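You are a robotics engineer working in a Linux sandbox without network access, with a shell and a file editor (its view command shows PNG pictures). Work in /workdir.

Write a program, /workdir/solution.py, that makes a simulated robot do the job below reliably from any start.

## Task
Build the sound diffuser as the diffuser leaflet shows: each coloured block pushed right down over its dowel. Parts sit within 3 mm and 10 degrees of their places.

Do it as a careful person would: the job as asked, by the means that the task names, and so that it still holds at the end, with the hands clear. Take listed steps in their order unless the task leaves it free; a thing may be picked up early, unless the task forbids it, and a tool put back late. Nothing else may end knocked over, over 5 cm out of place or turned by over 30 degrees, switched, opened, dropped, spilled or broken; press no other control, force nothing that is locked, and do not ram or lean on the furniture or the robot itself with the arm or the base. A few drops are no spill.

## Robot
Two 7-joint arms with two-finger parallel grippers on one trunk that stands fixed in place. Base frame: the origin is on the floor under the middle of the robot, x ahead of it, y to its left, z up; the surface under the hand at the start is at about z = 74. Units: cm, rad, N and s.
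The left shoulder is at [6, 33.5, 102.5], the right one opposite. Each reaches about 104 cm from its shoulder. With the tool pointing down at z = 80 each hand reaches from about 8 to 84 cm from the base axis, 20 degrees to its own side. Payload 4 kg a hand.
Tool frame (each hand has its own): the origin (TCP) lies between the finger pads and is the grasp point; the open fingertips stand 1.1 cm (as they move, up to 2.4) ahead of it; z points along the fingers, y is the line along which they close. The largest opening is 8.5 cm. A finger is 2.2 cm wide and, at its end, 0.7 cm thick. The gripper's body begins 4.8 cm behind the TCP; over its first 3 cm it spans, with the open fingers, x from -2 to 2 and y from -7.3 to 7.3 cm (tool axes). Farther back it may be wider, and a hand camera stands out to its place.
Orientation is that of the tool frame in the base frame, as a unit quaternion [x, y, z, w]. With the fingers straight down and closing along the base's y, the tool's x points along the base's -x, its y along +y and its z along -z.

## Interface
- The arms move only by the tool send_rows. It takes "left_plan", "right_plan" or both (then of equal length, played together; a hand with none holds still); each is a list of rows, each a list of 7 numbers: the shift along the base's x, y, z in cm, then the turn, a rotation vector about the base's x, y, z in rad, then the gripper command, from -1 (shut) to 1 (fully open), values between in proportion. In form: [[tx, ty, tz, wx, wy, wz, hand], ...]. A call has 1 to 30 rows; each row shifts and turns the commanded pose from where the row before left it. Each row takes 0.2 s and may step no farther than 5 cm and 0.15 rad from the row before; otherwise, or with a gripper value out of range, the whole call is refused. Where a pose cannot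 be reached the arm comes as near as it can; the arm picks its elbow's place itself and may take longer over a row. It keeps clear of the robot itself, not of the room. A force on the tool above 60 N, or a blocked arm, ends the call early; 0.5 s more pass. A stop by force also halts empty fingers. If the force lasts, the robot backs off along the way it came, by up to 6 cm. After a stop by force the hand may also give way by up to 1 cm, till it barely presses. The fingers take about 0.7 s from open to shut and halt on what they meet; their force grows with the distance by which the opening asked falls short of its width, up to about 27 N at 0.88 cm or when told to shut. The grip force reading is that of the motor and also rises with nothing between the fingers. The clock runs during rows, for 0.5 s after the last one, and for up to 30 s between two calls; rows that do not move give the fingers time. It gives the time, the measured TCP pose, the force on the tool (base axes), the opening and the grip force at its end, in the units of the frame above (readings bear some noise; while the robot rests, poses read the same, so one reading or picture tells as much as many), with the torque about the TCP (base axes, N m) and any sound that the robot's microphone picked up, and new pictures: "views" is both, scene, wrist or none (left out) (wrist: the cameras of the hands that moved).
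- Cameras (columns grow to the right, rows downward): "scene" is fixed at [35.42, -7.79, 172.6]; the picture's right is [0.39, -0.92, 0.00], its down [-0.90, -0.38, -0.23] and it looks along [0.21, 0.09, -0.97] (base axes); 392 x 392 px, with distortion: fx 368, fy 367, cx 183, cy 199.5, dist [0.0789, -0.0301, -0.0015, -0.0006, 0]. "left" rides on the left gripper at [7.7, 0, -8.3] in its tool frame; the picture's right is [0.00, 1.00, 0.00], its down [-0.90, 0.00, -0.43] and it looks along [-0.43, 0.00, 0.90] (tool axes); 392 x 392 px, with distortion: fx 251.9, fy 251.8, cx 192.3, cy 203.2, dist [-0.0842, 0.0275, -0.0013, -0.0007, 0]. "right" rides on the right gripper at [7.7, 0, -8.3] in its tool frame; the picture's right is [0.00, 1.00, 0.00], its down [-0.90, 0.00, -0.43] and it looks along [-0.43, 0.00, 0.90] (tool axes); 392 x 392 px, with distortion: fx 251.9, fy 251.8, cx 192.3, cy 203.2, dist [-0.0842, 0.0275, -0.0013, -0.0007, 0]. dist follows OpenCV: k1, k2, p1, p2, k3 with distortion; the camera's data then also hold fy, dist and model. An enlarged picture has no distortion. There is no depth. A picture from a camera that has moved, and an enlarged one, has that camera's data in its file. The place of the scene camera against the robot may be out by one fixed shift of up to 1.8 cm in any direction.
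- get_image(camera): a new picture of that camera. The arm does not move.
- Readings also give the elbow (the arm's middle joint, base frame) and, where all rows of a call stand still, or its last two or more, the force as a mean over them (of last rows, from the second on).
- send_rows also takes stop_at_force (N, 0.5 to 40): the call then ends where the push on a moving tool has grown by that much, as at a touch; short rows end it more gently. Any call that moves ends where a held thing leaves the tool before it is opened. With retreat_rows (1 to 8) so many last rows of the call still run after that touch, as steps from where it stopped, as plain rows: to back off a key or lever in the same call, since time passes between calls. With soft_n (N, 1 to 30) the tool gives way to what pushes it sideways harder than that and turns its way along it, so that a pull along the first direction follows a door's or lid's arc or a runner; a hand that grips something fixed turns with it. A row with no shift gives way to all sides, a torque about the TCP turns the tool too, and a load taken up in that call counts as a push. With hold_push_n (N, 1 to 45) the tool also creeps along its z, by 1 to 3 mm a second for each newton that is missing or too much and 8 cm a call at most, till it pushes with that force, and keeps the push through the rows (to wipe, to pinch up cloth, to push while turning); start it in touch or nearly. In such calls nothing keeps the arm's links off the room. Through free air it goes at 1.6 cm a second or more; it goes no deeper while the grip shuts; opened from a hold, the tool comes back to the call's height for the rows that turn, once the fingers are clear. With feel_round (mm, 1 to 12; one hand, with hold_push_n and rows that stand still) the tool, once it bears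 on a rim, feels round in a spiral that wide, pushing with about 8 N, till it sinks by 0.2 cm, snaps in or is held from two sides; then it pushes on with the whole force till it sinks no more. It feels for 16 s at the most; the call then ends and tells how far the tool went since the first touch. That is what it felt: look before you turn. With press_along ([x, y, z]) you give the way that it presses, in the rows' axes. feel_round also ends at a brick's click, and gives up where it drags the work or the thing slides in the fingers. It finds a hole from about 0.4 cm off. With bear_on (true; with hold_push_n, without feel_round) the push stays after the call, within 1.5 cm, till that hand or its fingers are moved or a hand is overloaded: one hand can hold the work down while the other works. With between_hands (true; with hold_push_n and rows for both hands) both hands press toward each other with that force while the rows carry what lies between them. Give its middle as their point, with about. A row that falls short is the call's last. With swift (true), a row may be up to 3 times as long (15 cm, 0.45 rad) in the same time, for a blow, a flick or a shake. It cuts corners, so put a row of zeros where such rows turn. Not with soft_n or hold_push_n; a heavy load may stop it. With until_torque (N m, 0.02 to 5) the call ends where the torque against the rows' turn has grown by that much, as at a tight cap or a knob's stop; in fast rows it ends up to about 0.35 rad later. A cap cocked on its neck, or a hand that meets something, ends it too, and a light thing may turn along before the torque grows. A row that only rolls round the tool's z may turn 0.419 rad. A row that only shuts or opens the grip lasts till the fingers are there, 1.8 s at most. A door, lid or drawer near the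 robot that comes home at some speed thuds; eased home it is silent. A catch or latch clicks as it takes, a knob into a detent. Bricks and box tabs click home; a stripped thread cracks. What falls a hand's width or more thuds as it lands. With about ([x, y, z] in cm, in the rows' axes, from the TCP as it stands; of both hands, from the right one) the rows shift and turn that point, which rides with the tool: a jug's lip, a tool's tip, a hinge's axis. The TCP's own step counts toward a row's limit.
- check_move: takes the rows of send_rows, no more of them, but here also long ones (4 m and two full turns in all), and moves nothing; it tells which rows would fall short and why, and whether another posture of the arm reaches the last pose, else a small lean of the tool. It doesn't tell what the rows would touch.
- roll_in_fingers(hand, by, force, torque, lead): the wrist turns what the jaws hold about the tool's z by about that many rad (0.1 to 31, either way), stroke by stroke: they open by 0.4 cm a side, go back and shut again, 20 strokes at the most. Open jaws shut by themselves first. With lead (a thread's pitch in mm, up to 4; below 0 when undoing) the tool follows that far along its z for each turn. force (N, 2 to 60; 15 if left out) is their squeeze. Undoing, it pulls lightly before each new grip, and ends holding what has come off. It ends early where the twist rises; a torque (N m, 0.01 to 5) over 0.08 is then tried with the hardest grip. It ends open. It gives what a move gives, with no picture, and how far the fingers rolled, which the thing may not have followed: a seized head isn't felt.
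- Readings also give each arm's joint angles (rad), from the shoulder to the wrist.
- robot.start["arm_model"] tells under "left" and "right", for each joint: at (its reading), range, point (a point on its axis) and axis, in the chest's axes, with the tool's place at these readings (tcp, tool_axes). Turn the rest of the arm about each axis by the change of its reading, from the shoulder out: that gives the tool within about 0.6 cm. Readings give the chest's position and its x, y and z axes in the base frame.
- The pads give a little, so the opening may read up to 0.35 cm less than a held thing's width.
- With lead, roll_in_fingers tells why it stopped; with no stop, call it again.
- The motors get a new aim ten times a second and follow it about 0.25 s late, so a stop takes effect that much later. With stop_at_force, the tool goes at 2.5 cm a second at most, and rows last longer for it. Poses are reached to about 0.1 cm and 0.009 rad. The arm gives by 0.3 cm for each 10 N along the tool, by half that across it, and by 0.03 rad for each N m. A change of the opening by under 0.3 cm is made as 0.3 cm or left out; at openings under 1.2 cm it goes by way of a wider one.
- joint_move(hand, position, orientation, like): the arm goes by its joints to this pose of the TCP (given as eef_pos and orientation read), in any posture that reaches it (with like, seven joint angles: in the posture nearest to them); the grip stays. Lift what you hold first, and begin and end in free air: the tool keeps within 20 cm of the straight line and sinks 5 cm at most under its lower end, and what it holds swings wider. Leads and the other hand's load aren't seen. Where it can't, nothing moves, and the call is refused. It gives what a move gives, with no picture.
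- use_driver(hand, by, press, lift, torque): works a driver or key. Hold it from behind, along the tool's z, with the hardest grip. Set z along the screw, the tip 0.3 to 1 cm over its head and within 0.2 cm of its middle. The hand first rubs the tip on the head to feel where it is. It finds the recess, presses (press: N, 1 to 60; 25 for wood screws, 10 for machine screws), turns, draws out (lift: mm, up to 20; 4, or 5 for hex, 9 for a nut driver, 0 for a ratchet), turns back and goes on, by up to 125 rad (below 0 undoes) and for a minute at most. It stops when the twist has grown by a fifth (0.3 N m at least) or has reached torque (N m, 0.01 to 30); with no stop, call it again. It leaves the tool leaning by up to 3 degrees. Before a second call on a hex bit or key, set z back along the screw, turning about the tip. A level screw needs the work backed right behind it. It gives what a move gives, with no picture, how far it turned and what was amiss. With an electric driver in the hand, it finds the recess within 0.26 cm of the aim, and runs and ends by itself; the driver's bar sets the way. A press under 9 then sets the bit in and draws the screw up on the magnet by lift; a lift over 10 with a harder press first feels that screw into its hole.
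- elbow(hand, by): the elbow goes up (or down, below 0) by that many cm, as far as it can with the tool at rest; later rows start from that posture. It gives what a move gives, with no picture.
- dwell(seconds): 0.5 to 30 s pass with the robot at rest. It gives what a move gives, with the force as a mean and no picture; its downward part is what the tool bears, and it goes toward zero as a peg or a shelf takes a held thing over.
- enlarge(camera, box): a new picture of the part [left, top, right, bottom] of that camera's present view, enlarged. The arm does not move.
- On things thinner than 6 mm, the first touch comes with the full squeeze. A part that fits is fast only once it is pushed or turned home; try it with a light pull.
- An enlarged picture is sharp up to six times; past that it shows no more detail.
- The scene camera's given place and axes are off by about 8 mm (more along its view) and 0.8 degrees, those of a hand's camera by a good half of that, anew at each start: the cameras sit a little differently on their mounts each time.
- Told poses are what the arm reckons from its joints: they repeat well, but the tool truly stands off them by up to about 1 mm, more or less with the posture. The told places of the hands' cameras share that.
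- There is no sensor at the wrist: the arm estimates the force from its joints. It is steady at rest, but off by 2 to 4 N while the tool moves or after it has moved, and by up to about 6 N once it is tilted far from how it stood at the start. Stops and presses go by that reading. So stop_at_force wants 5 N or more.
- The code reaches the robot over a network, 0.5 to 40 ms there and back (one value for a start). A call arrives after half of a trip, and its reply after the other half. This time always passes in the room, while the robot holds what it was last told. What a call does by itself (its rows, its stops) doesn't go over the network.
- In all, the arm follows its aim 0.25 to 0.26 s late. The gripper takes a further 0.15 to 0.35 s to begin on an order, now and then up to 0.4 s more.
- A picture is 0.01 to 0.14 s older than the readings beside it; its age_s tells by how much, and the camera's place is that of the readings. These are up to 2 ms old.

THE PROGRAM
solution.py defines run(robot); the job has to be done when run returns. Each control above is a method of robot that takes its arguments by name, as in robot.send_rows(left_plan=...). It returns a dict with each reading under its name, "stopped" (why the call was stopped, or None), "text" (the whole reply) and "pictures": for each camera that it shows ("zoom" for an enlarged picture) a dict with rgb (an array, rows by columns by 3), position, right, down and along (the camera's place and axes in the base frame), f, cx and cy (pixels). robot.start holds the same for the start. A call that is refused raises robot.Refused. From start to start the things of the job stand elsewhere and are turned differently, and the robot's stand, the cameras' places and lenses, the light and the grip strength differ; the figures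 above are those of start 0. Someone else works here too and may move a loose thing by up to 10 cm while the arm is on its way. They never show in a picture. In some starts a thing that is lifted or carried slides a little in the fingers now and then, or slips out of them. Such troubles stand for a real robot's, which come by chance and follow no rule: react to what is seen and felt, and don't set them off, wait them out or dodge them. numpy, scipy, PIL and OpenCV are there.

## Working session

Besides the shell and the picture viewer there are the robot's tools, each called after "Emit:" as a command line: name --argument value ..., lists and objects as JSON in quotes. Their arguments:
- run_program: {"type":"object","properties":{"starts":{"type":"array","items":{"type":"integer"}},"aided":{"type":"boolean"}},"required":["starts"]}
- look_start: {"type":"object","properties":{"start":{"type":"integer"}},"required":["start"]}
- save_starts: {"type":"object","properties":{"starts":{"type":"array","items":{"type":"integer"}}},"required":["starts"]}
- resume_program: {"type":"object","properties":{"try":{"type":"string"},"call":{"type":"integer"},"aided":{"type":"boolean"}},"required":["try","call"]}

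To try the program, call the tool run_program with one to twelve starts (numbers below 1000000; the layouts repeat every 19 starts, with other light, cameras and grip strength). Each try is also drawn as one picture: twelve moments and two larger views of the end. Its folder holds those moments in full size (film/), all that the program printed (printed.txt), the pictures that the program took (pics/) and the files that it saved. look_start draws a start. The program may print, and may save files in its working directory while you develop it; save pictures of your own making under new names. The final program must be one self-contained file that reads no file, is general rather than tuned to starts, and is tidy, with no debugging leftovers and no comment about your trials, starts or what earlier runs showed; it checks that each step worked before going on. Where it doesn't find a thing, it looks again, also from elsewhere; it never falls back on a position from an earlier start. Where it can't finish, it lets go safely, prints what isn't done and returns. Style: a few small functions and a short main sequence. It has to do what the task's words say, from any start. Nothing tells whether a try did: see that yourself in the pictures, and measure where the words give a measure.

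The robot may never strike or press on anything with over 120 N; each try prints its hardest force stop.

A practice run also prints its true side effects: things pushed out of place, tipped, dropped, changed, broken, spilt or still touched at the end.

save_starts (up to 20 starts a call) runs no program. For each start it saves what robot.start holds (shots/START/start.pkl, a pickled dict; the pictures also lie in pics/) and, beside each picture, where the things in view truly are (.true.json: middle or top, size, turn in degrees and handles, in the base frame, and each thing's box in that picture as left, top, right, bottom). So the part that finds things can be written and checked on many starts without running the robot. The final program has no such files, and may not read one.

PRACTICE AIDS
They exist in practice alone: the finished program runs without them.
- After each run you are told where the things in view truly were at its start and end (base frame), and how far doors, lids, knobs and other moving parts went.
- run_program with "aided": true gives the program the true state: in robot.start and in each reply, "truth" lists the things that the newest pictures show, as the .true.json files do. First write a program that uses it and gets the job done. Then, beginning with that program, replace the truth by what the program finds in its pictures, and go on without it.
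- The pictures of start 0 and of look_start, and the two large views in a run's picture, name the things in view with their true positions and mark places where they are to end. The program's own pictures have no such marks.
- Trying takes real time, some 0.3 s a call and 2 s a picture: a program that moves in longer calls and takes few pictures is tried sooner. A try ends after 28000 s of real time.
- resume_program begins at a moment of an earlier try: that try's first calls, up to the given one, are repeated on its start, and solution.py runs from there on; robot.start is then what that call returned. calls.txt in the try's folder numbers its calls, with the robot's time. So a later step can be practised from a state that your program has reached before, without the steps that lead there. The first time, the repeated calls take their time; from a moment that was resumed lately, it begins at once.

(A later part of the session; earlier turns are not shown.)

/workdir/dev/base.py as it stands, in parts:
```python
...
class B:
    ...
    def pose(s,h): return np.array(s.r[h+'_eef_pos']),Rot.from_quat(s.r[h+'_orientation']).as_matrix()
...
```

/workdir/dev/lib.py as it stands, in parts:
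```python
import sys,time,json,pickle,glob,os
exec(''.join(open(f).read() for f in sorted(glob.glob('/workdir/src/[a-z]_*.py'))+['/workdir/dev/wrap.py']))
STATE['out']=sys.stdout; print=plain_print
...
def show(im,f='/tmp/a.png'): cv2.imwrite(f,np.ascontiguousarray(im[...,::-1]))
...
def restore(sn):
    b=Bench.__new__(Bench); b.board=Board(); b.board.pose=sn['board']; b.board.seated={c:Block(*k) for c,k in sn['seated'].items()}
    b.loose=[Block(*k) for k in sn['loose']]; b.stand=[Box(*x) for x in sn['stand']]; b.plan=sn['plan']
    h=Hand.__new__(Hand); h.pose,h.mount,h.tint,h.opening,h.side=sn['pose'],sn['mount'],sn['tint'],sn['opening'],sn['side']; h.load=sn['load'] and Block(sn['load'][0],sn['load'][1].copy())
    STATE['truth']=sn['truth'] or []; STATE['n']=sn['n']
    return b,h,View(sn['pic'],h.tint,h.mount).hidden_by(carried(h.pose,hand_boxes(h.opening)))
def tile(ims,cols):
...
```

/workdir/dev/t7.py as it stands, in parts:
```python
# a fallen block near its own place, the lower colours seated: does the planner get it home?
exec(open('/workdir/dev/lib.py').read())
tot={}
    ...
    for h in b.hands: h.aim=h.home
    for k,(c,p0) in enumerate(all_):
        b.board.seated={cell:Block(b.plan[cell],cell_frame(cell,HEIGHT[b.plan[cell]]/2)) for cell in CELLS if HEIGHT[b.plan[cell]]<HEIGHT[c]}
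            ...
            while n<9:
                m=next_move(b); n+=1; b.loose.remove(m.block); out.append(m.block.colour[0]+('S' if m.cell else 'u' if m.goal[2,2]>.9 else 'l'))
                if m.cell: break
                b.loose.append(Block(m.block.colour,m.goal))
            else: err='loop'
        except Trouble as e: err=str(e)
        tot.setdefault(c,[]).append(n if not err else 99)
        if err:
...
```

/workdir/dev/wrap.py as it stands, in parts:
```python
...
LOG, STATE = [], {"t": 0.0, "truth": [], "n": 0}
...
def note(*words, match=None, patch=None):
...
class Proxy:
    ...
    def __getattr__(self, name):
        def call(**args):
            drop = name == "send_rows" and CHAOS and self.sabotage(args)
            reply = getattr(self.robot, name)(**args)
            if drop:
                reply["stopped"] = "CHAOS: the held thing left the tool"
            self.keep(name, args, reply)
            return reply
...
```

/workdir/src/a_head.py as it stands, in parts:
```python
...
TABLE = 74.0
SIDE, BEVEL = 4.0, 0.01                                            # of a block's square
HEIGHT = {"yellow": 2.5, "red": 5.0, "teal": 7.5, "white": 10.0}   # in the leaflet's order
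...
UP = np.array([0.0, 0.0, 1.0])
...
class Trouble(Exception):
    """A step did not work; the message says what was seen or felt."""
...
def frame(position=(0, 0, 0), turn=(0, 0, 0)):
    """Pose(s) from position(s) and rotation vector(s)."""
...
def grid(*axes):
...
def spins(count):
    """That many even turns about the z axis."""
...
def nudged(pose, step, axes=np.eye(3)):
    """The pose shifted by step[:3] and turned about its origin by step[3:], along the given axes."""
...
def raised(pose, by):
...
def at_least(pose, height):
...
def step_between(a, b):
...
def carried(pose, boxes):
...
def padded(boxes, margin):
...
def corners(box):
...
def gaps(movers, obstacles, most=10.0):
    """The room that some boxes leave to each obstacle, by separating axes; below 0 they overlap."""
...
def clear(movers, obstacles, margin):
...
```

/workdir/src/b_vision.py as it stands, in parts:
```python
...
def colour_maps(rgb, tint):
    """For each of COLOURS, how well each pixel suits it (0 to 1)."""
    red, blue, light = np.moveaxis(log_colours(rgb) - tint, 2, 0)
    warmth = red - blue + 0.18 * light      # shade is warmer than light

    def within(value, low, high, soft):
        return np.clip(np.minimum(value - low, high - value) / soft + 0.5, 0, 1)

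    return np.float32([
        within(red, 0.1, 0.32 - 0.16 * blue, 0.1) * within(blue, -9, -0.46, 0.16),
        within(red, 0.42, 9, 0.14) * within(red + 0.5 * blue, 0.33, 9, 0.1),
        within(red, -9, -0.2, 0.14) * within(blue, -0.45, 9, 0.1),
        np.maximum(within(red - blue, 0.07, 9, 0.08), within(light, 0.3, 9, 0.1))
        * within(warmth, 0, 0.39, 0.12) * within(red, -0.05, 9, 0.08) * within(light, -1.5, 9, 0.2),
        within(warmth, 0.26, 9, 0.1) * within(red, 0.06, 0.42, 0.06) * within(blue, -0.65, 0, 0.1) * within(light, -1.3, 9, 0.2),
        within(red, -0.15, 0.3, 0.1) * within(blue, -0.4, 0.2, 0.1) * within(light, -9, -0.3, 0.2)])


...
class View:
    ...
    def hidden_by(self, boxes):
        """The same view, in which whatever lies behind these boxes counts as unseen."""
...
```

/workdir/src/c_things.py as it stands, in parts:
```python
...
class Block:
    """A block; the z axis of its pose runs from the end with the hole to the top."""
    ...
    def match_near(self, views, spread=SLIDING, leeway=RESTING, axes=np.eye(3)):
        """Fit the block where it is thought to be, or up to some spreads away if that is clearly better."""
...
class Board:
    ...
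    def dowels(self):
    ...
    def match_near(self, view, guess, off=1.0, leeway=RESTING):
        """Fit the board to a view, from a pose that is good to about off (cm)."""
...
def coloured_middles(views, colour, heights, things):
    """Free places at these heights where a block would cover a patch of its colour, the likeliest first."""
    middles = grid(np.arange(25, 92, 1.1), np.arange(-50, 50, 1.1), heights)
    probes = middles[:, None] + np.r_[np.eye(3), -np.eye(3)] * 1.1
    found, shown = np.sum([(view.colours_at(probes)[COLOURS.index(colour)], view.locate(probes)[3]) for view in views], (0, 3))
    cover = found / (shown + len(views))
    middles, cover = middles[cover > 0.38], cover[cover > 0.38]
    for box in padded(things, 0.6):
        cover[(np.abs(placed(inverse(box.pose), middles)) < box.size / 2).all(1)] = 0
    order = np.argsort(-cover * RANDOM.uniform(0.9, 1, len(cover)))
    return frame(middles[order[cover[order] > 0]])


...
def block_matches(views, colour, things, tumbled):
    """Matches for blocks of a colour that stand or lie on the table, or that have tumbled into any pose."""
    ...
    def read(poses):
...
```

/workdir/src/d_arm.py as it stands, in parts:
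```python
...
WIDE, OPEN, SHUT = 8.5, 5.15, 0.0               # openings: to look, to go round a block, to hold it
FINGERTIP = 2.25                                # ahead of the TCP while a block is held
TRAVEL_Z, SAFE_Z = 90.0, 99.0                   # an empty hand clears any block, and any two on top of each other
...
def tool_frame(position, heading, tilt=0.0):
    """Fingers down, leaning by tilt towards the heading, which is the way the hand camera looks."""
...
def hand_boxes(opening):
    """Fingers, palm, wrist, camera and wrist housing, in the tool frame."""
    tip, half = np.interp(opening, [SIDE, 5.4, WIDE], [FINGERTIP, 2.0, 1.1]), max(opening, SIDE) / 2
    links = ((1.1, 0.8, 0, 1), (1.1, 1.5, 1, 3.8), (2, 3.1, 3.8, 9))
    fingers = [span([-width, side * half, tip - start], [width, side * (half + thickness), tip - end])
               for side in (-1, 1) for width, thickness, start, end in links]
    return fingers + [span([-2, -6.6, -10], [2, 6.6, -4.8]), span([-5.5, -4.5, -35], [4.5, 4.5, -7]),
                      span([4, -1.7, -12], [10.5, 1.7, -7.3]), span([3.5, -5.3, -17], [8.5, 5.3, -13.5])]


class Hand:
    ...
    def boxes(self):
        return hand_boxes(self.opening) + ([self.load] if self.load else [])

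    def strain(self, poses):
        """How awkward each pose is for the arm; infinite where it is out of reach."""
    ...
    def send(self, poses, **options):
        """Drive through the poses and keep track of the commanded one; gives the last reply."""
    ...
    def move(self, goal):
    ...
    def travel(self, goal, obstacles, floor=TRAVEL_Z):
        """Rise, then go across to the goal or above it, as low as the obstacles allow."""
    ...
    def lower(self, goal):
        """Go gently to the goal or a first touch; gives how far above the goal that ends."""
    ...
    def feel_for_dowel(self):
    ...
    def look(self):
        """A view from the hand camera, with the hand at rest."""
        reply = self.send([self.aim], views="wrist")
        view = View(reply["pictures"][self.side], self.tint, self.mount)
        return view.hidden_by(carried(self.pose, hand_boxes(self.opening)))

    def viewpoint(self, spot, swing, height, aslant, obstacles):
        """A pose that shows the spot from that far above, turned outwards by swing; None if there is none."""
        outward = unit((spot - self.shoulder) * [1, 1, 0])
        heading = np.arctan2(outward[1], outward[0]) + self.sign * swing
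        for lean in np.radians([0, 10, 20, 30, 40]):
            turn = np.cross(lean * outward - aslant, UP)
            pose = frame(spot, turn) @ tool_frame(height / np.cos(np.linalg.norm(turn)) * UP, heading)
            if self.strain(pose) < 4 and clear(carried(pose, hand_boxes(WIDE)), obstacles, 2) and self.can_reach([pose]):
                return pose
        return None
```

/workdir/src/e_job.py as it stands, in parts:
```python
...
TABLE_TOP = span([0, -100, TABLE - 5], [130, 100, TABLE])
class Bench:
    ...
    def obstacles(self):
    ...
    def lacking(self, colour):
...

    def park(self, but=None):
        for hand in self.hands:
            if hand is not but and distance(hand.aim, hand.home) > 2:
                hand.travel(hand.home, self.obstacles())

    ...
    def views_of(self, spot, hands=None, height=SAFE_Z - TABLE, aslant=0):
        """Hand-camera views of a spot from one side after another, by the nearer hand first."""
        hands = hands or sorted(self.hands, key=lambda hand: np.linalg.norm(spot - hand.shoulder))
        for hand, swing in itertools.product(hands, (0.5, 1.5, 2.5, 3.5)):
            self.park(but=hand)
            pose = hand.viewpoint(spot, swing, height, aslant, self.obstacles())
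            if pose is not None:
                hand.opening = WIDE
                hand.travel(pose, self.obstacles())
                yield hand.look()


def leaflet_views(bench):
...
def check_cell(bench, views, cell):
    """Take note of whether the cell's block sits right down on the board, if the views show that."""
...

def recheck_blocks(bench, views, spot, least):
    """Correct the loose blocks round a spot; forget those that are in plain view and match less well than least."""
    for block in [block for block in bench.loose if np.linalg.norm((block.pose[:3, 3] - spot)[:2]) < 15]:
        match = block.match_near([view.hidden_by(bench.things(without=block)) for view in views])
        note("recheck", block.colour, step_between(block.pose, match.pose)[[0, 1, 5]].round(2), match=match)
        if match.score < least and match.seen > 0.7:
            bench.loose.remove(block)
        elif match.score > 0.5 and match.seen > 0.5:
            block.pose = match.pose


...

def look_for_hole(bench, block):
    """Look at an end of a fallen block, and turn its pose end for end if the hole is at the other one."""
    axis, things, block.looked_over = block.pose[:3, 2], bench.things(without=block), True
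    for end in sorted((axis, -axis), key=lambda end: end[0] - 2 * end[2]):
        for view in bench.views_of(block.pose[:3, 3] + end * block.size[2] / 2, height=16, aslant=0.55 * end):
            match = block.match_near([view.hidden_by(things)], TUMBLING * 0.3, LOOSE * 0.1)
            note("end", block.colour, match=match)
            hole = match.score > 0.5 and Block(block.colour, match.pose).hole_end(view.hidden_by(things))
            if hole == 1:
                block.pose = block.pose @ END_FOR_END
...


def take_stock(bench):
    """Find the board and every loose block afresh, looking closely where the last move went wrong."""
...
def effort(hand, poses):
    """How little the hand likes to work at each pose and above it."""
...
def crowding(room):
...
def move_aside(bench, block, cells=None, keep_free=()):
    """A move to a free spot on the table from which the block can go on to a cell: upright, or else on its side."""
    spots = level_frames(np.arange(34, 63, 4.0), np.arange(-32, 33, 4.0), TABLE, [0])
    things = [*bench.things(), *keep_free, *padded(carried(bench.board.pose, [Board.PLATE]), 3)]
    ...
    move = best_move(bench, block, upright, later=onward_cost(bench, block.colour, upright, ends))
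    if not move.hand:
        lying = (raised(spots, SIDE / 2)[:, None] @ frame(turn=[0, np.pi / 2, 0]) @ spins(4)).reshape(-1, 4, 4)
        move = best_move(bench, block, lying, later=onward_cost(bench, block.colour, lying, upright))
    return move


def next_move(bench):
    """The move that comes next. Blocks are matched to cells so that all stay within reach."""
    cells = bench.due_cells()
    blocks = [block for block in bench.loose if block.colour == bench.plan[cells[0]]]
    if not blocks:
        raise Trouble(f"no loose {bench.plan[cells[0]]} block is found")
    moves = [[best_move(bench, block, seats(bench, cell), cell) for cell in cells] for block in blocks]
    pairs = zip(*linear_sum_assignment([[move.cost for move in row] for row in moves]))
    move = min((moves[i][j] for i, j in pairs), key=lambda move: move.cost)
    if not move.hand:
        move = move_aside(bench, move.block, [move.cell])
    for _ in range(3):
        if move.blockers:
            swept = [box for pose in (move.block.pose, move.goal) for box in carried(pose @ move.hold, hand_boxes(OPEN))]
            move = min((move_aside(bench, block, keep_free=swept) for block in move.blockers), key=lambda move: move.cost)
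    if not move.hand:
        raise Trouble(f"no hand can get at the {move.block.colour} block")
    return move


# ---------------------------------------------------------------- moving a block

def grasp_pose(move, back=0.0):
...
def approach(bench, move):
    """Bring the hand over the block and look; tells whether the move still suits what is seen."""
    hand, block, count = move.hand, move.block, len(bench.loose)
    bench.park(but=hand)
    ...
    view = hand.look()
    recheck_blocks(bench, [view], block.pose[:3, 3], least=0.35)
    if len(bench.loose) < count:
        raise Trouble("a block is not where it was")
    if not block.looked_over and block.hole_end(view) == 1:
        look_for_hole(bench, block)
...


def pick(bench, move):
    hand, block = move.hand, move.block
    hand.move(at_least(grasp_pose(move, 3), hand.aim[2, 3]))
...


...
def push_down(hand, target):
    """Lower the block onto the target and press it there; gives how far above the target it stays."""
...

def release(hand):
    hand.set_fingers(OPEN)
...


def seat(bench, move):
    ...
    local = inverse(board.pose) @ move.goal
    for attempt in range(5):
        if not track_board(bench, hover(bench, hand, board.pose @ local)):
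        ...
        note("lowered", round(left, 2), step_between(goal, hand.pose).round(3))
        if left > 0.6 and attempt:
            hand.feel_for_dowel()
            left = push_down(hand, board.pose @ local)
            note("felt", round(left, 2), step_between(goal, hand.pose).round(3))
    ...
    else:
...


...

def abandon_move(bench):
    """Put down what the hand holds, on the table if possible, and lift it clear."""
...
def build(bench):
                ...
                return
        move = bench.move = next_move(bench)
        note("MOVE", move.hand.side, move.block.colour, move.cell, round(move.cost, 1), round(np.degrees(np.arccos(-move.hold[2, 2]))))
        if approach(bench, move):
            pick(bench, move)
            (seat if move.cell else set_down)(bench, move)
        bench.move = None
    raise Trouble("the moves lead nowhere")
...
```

```bash
cd /workdir && python - <<'EOF'
p='/workdir/src/b_vision.py'; s=open(p).read()
s=s.replace('''        np.maximum(within(red - blue, 0.07, 9, 0.08), within(light, 0.3, 9, 0.1))
        * within(warmth, 0, 0.39, 0.12)''','''        within(red - blue + 0.2 * np.maximum(light, 0), 0.045, 9, 0.08)
        * within(warmth, -0.02, 0.39, 0.12)''')
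open(p,'w').write(s)

p='/workdir/src/c_things.py'; s=open(p).read()
s=s.replace('''    cover = found / (shown + len(views))
    middles, cover = middles[cover > 0.38], cover[cover > 0.38]
''','''    cover = found / np.maximum(shown, 4 * len(views))
    middles, cover = middles[cover > 0.45], cover[cover > 0.45]
''')
open(p,'w').write(s)

p='/workdir/src/d_arm.py'; s=open(p).read()
s=s.replace('''    tip, half = np.interp(opening, [SIDE, 5.4, WIDE], [FINGERTIP, 2.0, 1.1]), max(opening, SIDE) / 2
''','''    tip, half = np.interp(opening, [SHUT, SIDE, 5.4, WIDE], [2.4, FINGERTIP, 2.0, 1.1]), max(opening, 1.5) / 2
''')
s=s.replace('''        return hand_boxes(self.opening) + ([self.load] if self.load else [])
''','''        return [*hand_boxes(SIDE), self.load] if self.load else hand_boxes(self.opening)
''')
s=s.replace("return view.hidden_by(carried(self.pose, hand_boxes(self.opening)))","return view.hidden_by(carried(self.pose, hand_boxes(SIDE if self.load else self.opening)))")
s=s.replace("if self.strain(pose) < 4 and","if self.strain(pose) < 3.5 and")
open(p,'w').write(s)

p='/workdir/src/e_job.py'; s=open(p).read()
s=s.replace('''            if pose is not None:
                hand.opening = WIDE
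                hand.travel(pose, self.obstacles())
                yield hand.look()
''','''            if pose is not None:
                hand.opening = WIDE
                with suppress(Trouble):
                    hand.travel(pose, self.obstacles())
                yield hand.look()
''')
s=s.replace('''    def park(self, but=None):''','''    def admit(self, block):
        """Take note of a loose block if one of its colour is missing and there is room for it."""
        if self.lacking(block.colour) and clear([block], [TABLE_TOP, *self.things()], -0.7):
            self.loose.append(block)

    def park(self, but=None):''')
i=s.index('def recheck_blocks'); j=s.index('def look_for_hole')
s=s[:i]+'''def recheck_blocks(bench, views, spot):
    """Correct the poses of the loose blocks round a spot; gives the scores of those in plain view."""
    scores = {}
    for block in bench.loose:
        if np.linalg.norm((block.pose[:3, 3] - spot)[:2]) < 15:
            match = block.match_near([view.hidden_by(bench.things(without=block)) for view in views])
            note("recheck", block.colour, step_between(block.pose, match.pose)[[0, 1, 5]].round(2), match=match)
            if match.seen > 0.55:
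                scores[block] = match.score
                block.pose = match.pose if match.score > 0.4 else block.pose
    return scores


def add_blocks(bench, views, tumbled):
    """Take note of the missing blocks that the views show."""
    for colour in filter(bench.lacking, HEIGHT):
        things = bench.things()
        for match in block_matches([view.hidden_by(things) for view in views], colour, things, tumbled):
            if match.score > 0.4 and match.seen > 0.3 and clear([Block(colour, match.pose)], [TABLE_TOP, *bench.things()], -0.7):
                note("found", colour, f"lean {np.degrees(np.arccos(match.pose[2, 2].clip(-1, 1))):.0f}", match=match)
            if match.score > 0.52 and match.seen > 0.4:
                bench.admit(Block(colour, match.pose))


def survey(bench, spot, cells):
    """Look at a part of the table from all sides, and put right what is known of it and of these cells."""
    views = list(itertools.islice(bench.views_of(np.r_[spot[:2], TABLE]), 4))
    if not views:
        return
    for cell in cells:
        check_cell(bench, views, cell)
    doubtful = {block: score for block, score in recheck_blocks(bench, views, spot).items() if score < 0.7}
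    bench.loose = [block for block in bench.loose if block not in doubtful]
    add_blocks(bench, views, tumbled=True)
    for block, score in doubtful.items():
        if score > 0.3:
            bench.admit(block)


'''+s[j:]
s=s.replace('''    recheck_blocks(bench, [view], block.pose[:3, 3], least=0.35)
    if len(bench.loose) < count:
        raise Trouble("a block is not where it was")
''','''    if recheck_blocks(bench, [view], block.pose[:3, 3]).get(block, 1) < 0.3:
        raise Trouble(f"the {block.colour} block is not where it was")
''').replace("hand, block, count = move.hand, move.block, len(bench.loose)","hand, block = move.hand, move.block")
s=s.replace("np.arange(-32, 33, 4.0)","np.arange(-24, 25, 4.0)")
s=s.replace('''def release(hand):''','''def try_beside(hand, target):
    """Lift the block off the dowel and try round that spot till it goes down; gives what push_down gives."""
    middle = raised(hand.aim, 0.7)
    for offset in 0.18 * spins(6)[[0, 3, 1, 4, 2, 5], :3, 0]:
        hand.send([at_least(hand.aim, middle[2, 3]), frame(offset) @ middle])
        left = push_down(hand, target)
        note("beside", round(left, 2), offset.round(2))
        if left < 0.6:
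            break
    return left


def release(hand):''')
s=s.replace('''        if left > 0.6 and attempt:
            hand.feel_for_dowel()
''','''        if 0.6 < left < 1.6 and attempt == 1:
            left = try_beside(hand, board.pose @ local)
        elif 0.6 < left and attempt > 1:
            hand.feel_for_dowel()
''').replace("for attempt in range(5):","for attempt in range(6):")

s=s.replace('''    if not move.hand:
        raise Trouble(f"no hand can get at the {move.block.colour} block")
    return move
''','''    return move


def best_shove(bench, block):
    """The hand, and its poses before and after, that best push a block out to where it can be gripped."""
    others = [box for box in [*bench.things(without=block), *bench.board.dowels()]]
    tools = np.array([tool_frame([0, 0, 0], 0) @ spin @ frame(-2.4 * UP) for spin in spins(12)])
    tools = (frame(turn=np.radians(grid([0, -20, 20], [0, -15, -30], [0]))) [:, None] @ tools).reshape(-1, 4, 4)
    best, room = (np.inf, None, None, None), np.minimum(gaps([block], others), 0) - 0.3
    for way in spins(16)[:, :3, 0] @ frame(turn=np.arctan2(*block.pose[1::-1, 2]) * UP)[:3, :3].T:
        path = [Block(block.colour, frame(length * way) @ block.pose) for length in (2, 4, 6)]
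        if (gaps(path, others) < room).any():
            continue
        behind = (corners(block) @ -way).max() + block.pose[:3, 3] @ way + 2.2
        starts = frame(block.pose[:3, 3] - behind * way - 0.6 * UP) @ tools
        ends = frame(8 * way) @ starts
        later = np.linalg.norm(path[-1].pose[:2, 3] - [45, 0]) + crowding(gaps(padded(path[-1:], 1.5), others)) / 2
        for hand in bench.hands:
            costs = later + (effort(hand, starts) + effort(hand, ends)) / 4
            for k in np.argsort(costs):
                if costs[k] < best[0] and clear([box for length in (0, 4, 8) for box in carried(frame(length * way) @ starts[k], hand_boxes(SHUT))], others, 0.3) \\
                        and clear(carried(starts[k], hand_boxes(SHUT)), [block], 0.1):
                    best = (costs[k], hand, starts[k], ends[k])
    return best[1:]
''')
s=s.replace('''def abandon_move(bench):''','''def shove(bench, block):
    """Push a block that no hand can grip some way along with the shut fingertips, and see where it ends up."""
    hand, start, end = best_shove(bench, block)
    if not hand:
        raise Trouble(f"no hand can get at the {block.colour} block")
    note("SHOVE", hand.side, block.colour, start[:3, 3].round(1), end[:3, 3].round(1))
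    bench.park(but=hand)
    hand.opening = SHUT
    hand.travel(raised(start, 8), bench.obstacles())
    if hand.lower(start) < 1:
        hand.lower(end)
    hand.move(nudged(hand.aim, 0.1 * step_between(end, start)))
    hand.move(at_least(hand.aim, SAFE_Z))
    bench.mishap = end[:3, 3]
    take_stock(bench)


def abandon_move(bench):''')
s=s.replace('''        move = bench.move = next_move(bench)
''','''        move = next_move(bench)
        if not move.hand or move.blockers:
            shove(bench, move.block)
            continue
        bench.move = move
''')
open(p,'w').write(s)

p='/workdir/dev/wrap.py'; s=open(p).read()
s=s.replace('''            drop = name ==''','''            if STATE["t"] > 2000:
                raise RuntimeError("practice time limit")
            drop = name ==''')
open(p,'w').write(s)
p='/workdir/dev/lib.py'; s=open(p).read()
s=s.replace("hand_boxes(h.opening)","hand_boxes(SIDE if h.load else h.opening)")
open(p,'w').write(s)

p='/workdir/dev/t7.py'; s=open(p).read()
s=s.replace('''m=next_move(b); n+=1; b.loose''','''m=next_move(b); n+=1
                if not m.hand or m.blockers:
                    t0=time.time(); h,a,e=best_shove(b,m.block)
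                    if not h: raise Trouble('no shove')
                    w=(e-a)[:3,3]*0.75; m.block.pose=frame(w)@m.block.pose; out.append(f'shove{w[:2].round()}{time.time()-t0:.0f}s'); continue
                b.loose''').replace("        if err:","        if err or any('shove' in o for o in out):").replace("for k,(c,p0) in enumerate(all_):","for k,(c,p0) in [q for q in enumerate(all_) if q[1][0] in ('white','teal')]*2:")
open(p,'w').write(s)
EOF
(python dev/t7.py 0 1 2 3 4 5 6 7 8 9 > /tmp/o1 2>&1 & python dev/t7.py 10 11 12 13 14 15 16 17 18 > /tmp/o2 2>&1; wait; cat /tmp/o1 /tmp/o2 | sed 's/reach.*//')
```

```text
0 white [77. 15.] axis [-0.1  1. ] loop ['shove[2. 6.]0s', 'shove[-2. -6.]0s', 'shove[2. 6.]0s', 'shove[-2. -6.]0s', 'shove[2. 6.]0s', 'shove[-2. -6.]0s', 'shove[2. 6.]0s', 'shove[-2. -6.]0s', 'shove[2. 6.]0s'] 
1 teal [78. 10.] axis [ 0. -1.] no shove ['shove[ 0. -6.]0s', 'shove[ 0. -6.]0s'] 
1 teal [76. 10.] axis [ 0. -1.] no shove ['shove[ 0. -6.]0s', 'shove[ 0. -6.]0s'] 
1 white [72.  1.] axis [ 0.8 -0.6] None ['shove[-3.  5.]0s', 'wl', 'wS'] 
2 white [78.  4.] axis [ 0.2 -1. ] None ['shove[-1. -6.]0s', 'shove[-1.  6.]0s', 'wl', 'wS'] 
3 white [ 81. -26.] axis [ 0.1 -1. ] no shove ['shove[2. 6.]0s', 'shove[-0.  6.]0s', 'shove[-0.  6.]0s'] 
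4 white [74. 18.] axis [0.2 1. ] None ['shove[-6. -1.]0s', 'wS'] 
5 white [73. 11.] axis [1.  0.1] no shove [] 
6 white [79. 33.] axis [0.4 0.9] None ['shove[-4. -4.]0s', 'wl', 'wS'] 
8 teal [81. -9.] axis [-0.  1.] no shove ['shove[-0.  6.]0s'] 
9 teal [ 78. -14.] axis [ 0.2 -1. ] None ['shove[-4.  5.]0s', 'tl', 'tS'] 
9 white [78. 32.] axis [-0.1  1. ] None ['shove[-4. -5.]0s', 'wS'] 
teal (array([ 1,  2,  3, 99]), array([28, 46,  3,  3]))
white (array([ 1,  2,  3,  4, 99]), array([25, 29,  2,  1,  3]))
11 teal [77. -1.] axis [-0.2  1. ] no shove ['shove[-1.  6.]0s'] 
11 white [ 78. -20.] axis [0.2 1. ] no shove [] 
13 white [ 75. -13.] axis [-1.  -0.2] None ['shove[-1. -6.]0s', 'wS'] 
14 teal [76. 10.] axis [-0.2 -1. ] no shove [] 
14 white [ 80. -23.] axis [ 0.1 -1. ] no shove ['shove[ 3. -5.]0s', 'shove[-0.  6.]0s'] 
14 white [ 80. -20.] axis [ 0.3 -0.9] no shove [] 
15 white [84. 22.] axis [0. 1.] loop ['shove[-0. -6.]0s', 'shove[-0. -6.]0s', 'shove[0. 6.]0s', 'shove[-0. -6.]0s', 'shove[0. 6.]0s', 'shove[-0. -6.]0s', 'shove[0. 6.]0s', 'shove[-0. -6.]0s', 'shove[0. 6.]0s'] 
16 white [77. 14.] axis [-0.4 -0.9] None ['shove[-2.  6.]0s', 'wS'] 
17 white [77. 19.] axis [0.3 0.9] None ['shove[-3.  5.]0s', 'wl', 'wS'] 
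17 white [ 74. -15.] axis [-0.3  1. ] None ['shove[-5. -4.]0s', 'wl', 'wS'] 
18 white [75. 17.] axis [-0.1 -1. ] None ['shove[-6. -2.]0s', 'wl', 'wS'] 
teal (array([ 1,  2,  3, 99]), array([27, 38,  5,  2]))
white (array([ 1,  2,  3, 99]), array([21, 26,  3,  4]))
```

```bash
cd /workdir; ls; wc -l src/*; cat src/a_head.py; cat dev/build.sh dev/wrap.py
```

```text
dev
mont.py
pics
runs
shots
solution.py
src
src_v1
start0
  152 src/a_head.py
  246 src/b_vision.py
  196 src/c_things.py
  154 src/d_arm.py
  561 src/e_job.py
 1309 total
"""Build the sound diffuser that the leaflet shows.

The scene camera reads the leaflet's plan and finds the parts. Each hand camera is calibrated
on the backboard and then guides its hand. The blocks go on in the leaflet's order, lowest first.
Units are cm, rad and N; poses are 4 x 4 matrices in the base frame.
"""
import copy
import itertools
from collections import namedtuple
from contextlib import suppress

import cv2
import numpy as np
from scipy.optimize import least_squares, linear_sum_assignment
from scipy.spatial.transform import Rotation

TABLE = 74.0
SIDE, BEVEL = 4.0, 0.01                                            # of a block's square
HEIGHT = {"yellow": 2.5, "red": 5.0, "teal": 7.5, "white": 10.0}   # in the leaflet's order
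BOARD = np.array([18.0, 19.4, 1.2])     # its frame: on the top face, y away from FRONT
STRIP = np.array([14.05, 1.3, 0.0])     # the dark FRONT label
STRIP_Y, GRID_Y, PITCH = -8.82, 0.7, 4.175
DOWEL_RADIUS, DOWEL_HEIGHT = 0.4, 1.4
CELLS = list(itertools.product(range(4), repeat=2))    # (column from the left, row from FRONT)
PLAN_PITCH, PLAN_Z, LEAFLET_LEAN = 2.27, 88.4, np.radians(62)      # the FROM ABOVE drawing
COLOURS = [*HEIGHT, "wood", "dark"]

UP = np.array([0.0, 0.0, 1.0])
RANDOM = np.random.default_rng(0)
inverse = np.linalg.inv


class Trouble(Exception):
    """A step did not work; the message says what was seen or felt."""


# ---------------------------------------------------------------- geometry

Box = namedtuple("Box", "pose size")


def frame(position=(0, 0, 0), turn=(0, 0, 0)):
    """Pose(s) from position(s) and rotation vector(s)."""
    position, turn = np.broadcast_arrays(np.asarray(position, float), np.asarray(turn, float))
    pose = np.zeros(position.shape[:-1] + (4, 4))
    pose[..., :3, :3] = Rotation.from_rotvec(turn.reshape(-1, 3).copy()).as_matrix().reshape(pose[..., :3, :3].shape)
    pose[..., :3, 3], pose[..., 3, 3] = position, 1
    return pose


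def grid(*axes):
    return np.stack(np.meshgrid(*axes, indexing="ij"), -1).reshape(-1, len(axes))


def level_frames(xs, ys, z, yaws):
    spots = grid(xs, ys, [z], yaws)
    return frame(spots[:, :3], spots[:, 3:] * UP)


def spins(count):
    """That many even turns about the z axis."""
    return frame(turn=np.outer(np.arange(count) * 2 * np.pi / count, UP))


def turned(pose, vectors):
    return vectors @ np.swapaxes(pose[..., :3, :3], -1, -2)


def placed(pose, points):
    return turned(pose, points) + pose[..., None, :3, 3]


def nudged(pose, step, axes=np.eye(3)):
    """The pose shifted by step[:3] and turned about its origin by step[3:], along the given axes."""
    moved = frame(turn=step[..., 3:] @ axes.T) @ pose
    moved[..., :3, 3] = pose[..., :3, 3] + step[..., :3] @ axes.T
    return moved


def raised(pose, by):
    return frame(by * UP) @ pose


def at_least(pose, height):
    return raised(pose, max(0.0, height - pose[2, 3]))


def step_between(a, b):
    return np.r_[b[:3, 3] - a[:3, 3], Rotation.from_matrix(b[:3, :3] @ a[:3, :3].T).as_rotvec()]


def distance(a, b):
    return np.linalg.norm(a[..., :3, 3] - b[..., :3, 3], axis=-1)


def unit(vectors):
    return vectors / np.linalg.norm(vectors, axis=-1, keepdims=True)


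def span(low, high):
    return Box(frame(np.add(low, high) / 2), np.abs(np.subtract(high, low)))


def carried(pose, boxes):
    return [Box(pose @ box.pose, box.size) for box in boxes]


def padded(boxes, margin):
    return [Box(box.pose, box.size + 2 * margin) for box in boxes]


def corners(box):
    return placed(box.pose, grid(*[(-0.5, 0.5)] * 3) * box.size)


def lowest(poses, boxes):
    """For each pose, the height of the lowest corner of the boxes that it carries."""
    return np.min([poses[..., 2, :] @ box.pose[:, 3] - np.abs(poses[..., 2, :3] @ box.pose[:3, :3]) @ box.size / 2
                   for box in boxes], 0)


def gaps(movers, obstacles, most=10.0):
    """The room that some boxes leave to each obstacle, by separating axes; below 0 they overlap."""
    a, b = (np.reshape([box.pose for box in boxes], (-1, 4, 4)) for boxes in (movers, obstacles))
    half_a, half_b = (np.reshape([box.size for box in boxes], (-1, 3)) / 2 for boxes in (movers, obstacles))
    room = np.full((len(a), len(b)), most)
    i, j = np.nonzero(distance(a[:, None], b) - np.linalg.norm(half_a, axis=1)[:, None] - np.linalg.norm(half_b, axis=1) < most)
    turn_a, turn_b = a[i, :3, :3], b[j, :3, :3]
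    across = np.cross(turn_a[..., None], turn_b[:, :, None], axis=1).reshape(-1, 3, 9)
    axes = np.concatenate([turn_a, turn_b, across], 2).swapaxes(1, 2)
    length = np.linalg.norm(axes, axis=2)
    apart = np.abs(axes @ (a[i] - b[j])[:, :3, 3:])[..., 0]
    apart -= (np.abs(axes @ turn_a) * half_a[i, None] + np.abs(axes @ turn_b) * half_b[j, None]).sum(2)
    room[i, j] = np.where(length > 0.05, apart / np.maximum(length, 0.05), -np.inf).max(1)
    return room.min(0, initial=most)


def clear(movers, obstacles, margin):
    return bool((gaps(movers, obstacles, max(margin, 0) + 0.1) > margin).all())


def first_hit(eye, rays, boxes):
    """How many ray lengths from the eye each ray first meets a box."""
    nearest = np.full(rays.shape[:-1], np.inf)
    for box in boxes:
        start = (eye - box.pose[:3, 3]) @ box.pose[:3, :3]
        slope = 1 / (rays @ box.pose[:3, :3] + 1e-12)
        a, b = (-box.size / 2 - start) * slope, (box.size / 2 - start) * slope
        enter, leave = np.minimum(a, b).max(-1), np.maximum(a, b).min(-1)
        nearest = np.where((enter < leave) & (enter > 0), np.minimum(nearest, enter), nearest)
    return nearest

#!/bin/bash
cd /workdir; cat src/[a-z]_*.py dev/wrap.py | sed "s/^CHAOS = 0.0/CHAOS = ${1:-0.0}/" > solution.py; python -c "import solution"


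# ================================================================ development wrapper
import pickle, time, traceback, io
np.set_printoptions(suppress=True, linewidth=200)
LOG, STATE = [], {"t": 0.0, "truth": [], "n": 0}


CHAOS = 0.0
EXTRA = []


def note(*words, match=None, patch=None):
    text = " ".join(str(w) for w in words)
    if patch is not None:
        EXTRA.append((STATE["n"], text, patch))
    if match is not None:
        p = match.pose
        text += f" s{match.score:.2f} v{match.seen:.2f} at {p[:3, 3].round(2)} {np.degrees(np.arctan2(p[1, 0], p[0, 0])):.1f}"
        near = [(np.linalg.norm(p[:2, 3] - t["centre"][:2]), t) for t in STATE["truth"] if ("board" in t["name"]) == ("board" in text or "calib" in text)]
        if near:
            t = min(near, key=lambda n: n[0])[1]
            text += f" | {t['name'][0]} {(p[:3, 3] - t['centre']).round(2)} tilt{t['tilt']}"
    STATE["out"].write(f"{STATE['n']:4d} {STATE['t']:6.1f} {text}\n"); STATE["out"].flush()


class Proxy:
    def __init__(self, robot):
        self.robot, self.start, self.Refused = robot, robot.start, robot.Refused
        self.keep("start", {}, robot.start)

    def keep(self, name, args, reply):
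        STATE["n"] = len(LOG)
        LOG.append((name, args, reply))
        STATE["t"] = reply.get("time_s", STATE["t"])
        if reply.get("pictures") and "truth" in reply:
            STATE["truth"] = reply["truth"]
        for line in reply.get("text", "").splitlines():
            if "sound" in line or "heard" in line or "thud" in line:
                note("   SOUND", line)
        if reply.get("stopped") and "as much as was asked" not in reply["stopped"]:
            note("   STOP", reply["stopped"][:110])
        if name == "check_move" and "every row" not in reply["text"]:
            note("   CHECK", reply["text"][:200])

    def sabotage(self, args):
        """Practice only: opens the fingers in the middle of a carry."""
        key = [k for k in args if k.endswith("_plan")][0]
        rows = args[key]
        if "rng" not in STATE:
            STATE["rng"], STATE["drops"] = np.random.default_rng(int(self.start["pictures"]["scene"]["rgb"].sum())), 0
        if rows[0][6] > -1 or len(args) > 1 or np.abs(np.array(rows)[:, :3]).sum() < 1.5 or STATE["drops"] >= 5 or STATE["rng"].random() > CHAOS:
            return False
        STATE["drops"] += 1
        k = min(int(STATE["rng"].integers(len(rows))) + 1, 24)
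        args[key] = rows[:k] + [r[:6] + [0.2] for r in (rows[k:] + [[0] * 7] * 3)[:3]]
        return True

    def __getattr__(self, name):
        def call(**args):
            if STATE["t"] > 2000:
                raise RuntimeError("practice time limit")
            drop = name == "send_rows" and CHAOS and self.sabotage(args)
            reply = getattr(self.robot, name)(**args)
            if drop:
                reply["stopped"] = "CHAOS: the held thing left the tool"
            self.keep(name, args, reply)
            return reply
        return call


plain_run, plain_print = run, print


def print(*words):
    note("!!!!", *words)
    plain_print(f"{STATE['t']:.0f}s", *words)


def run(robot):
    STATE["out"] = open(STATE.get("file", "notes.txt"), "w")
    t0 = time.process_time()
    try:
        plain_run(Proxy(robot))
    except Exception:
        print(traceback.format_exc()[-900:])
    plain_print("done", STATE["t"], "cpu", round(time.process_time() - t0), "calls", len(LOG))
    if "file" not in STATE:
        pickle.dump(LOG, open("log.pkl", "wb"))
        pickle.dump(EXTRA, open("extra.pkl", "wb"))
```

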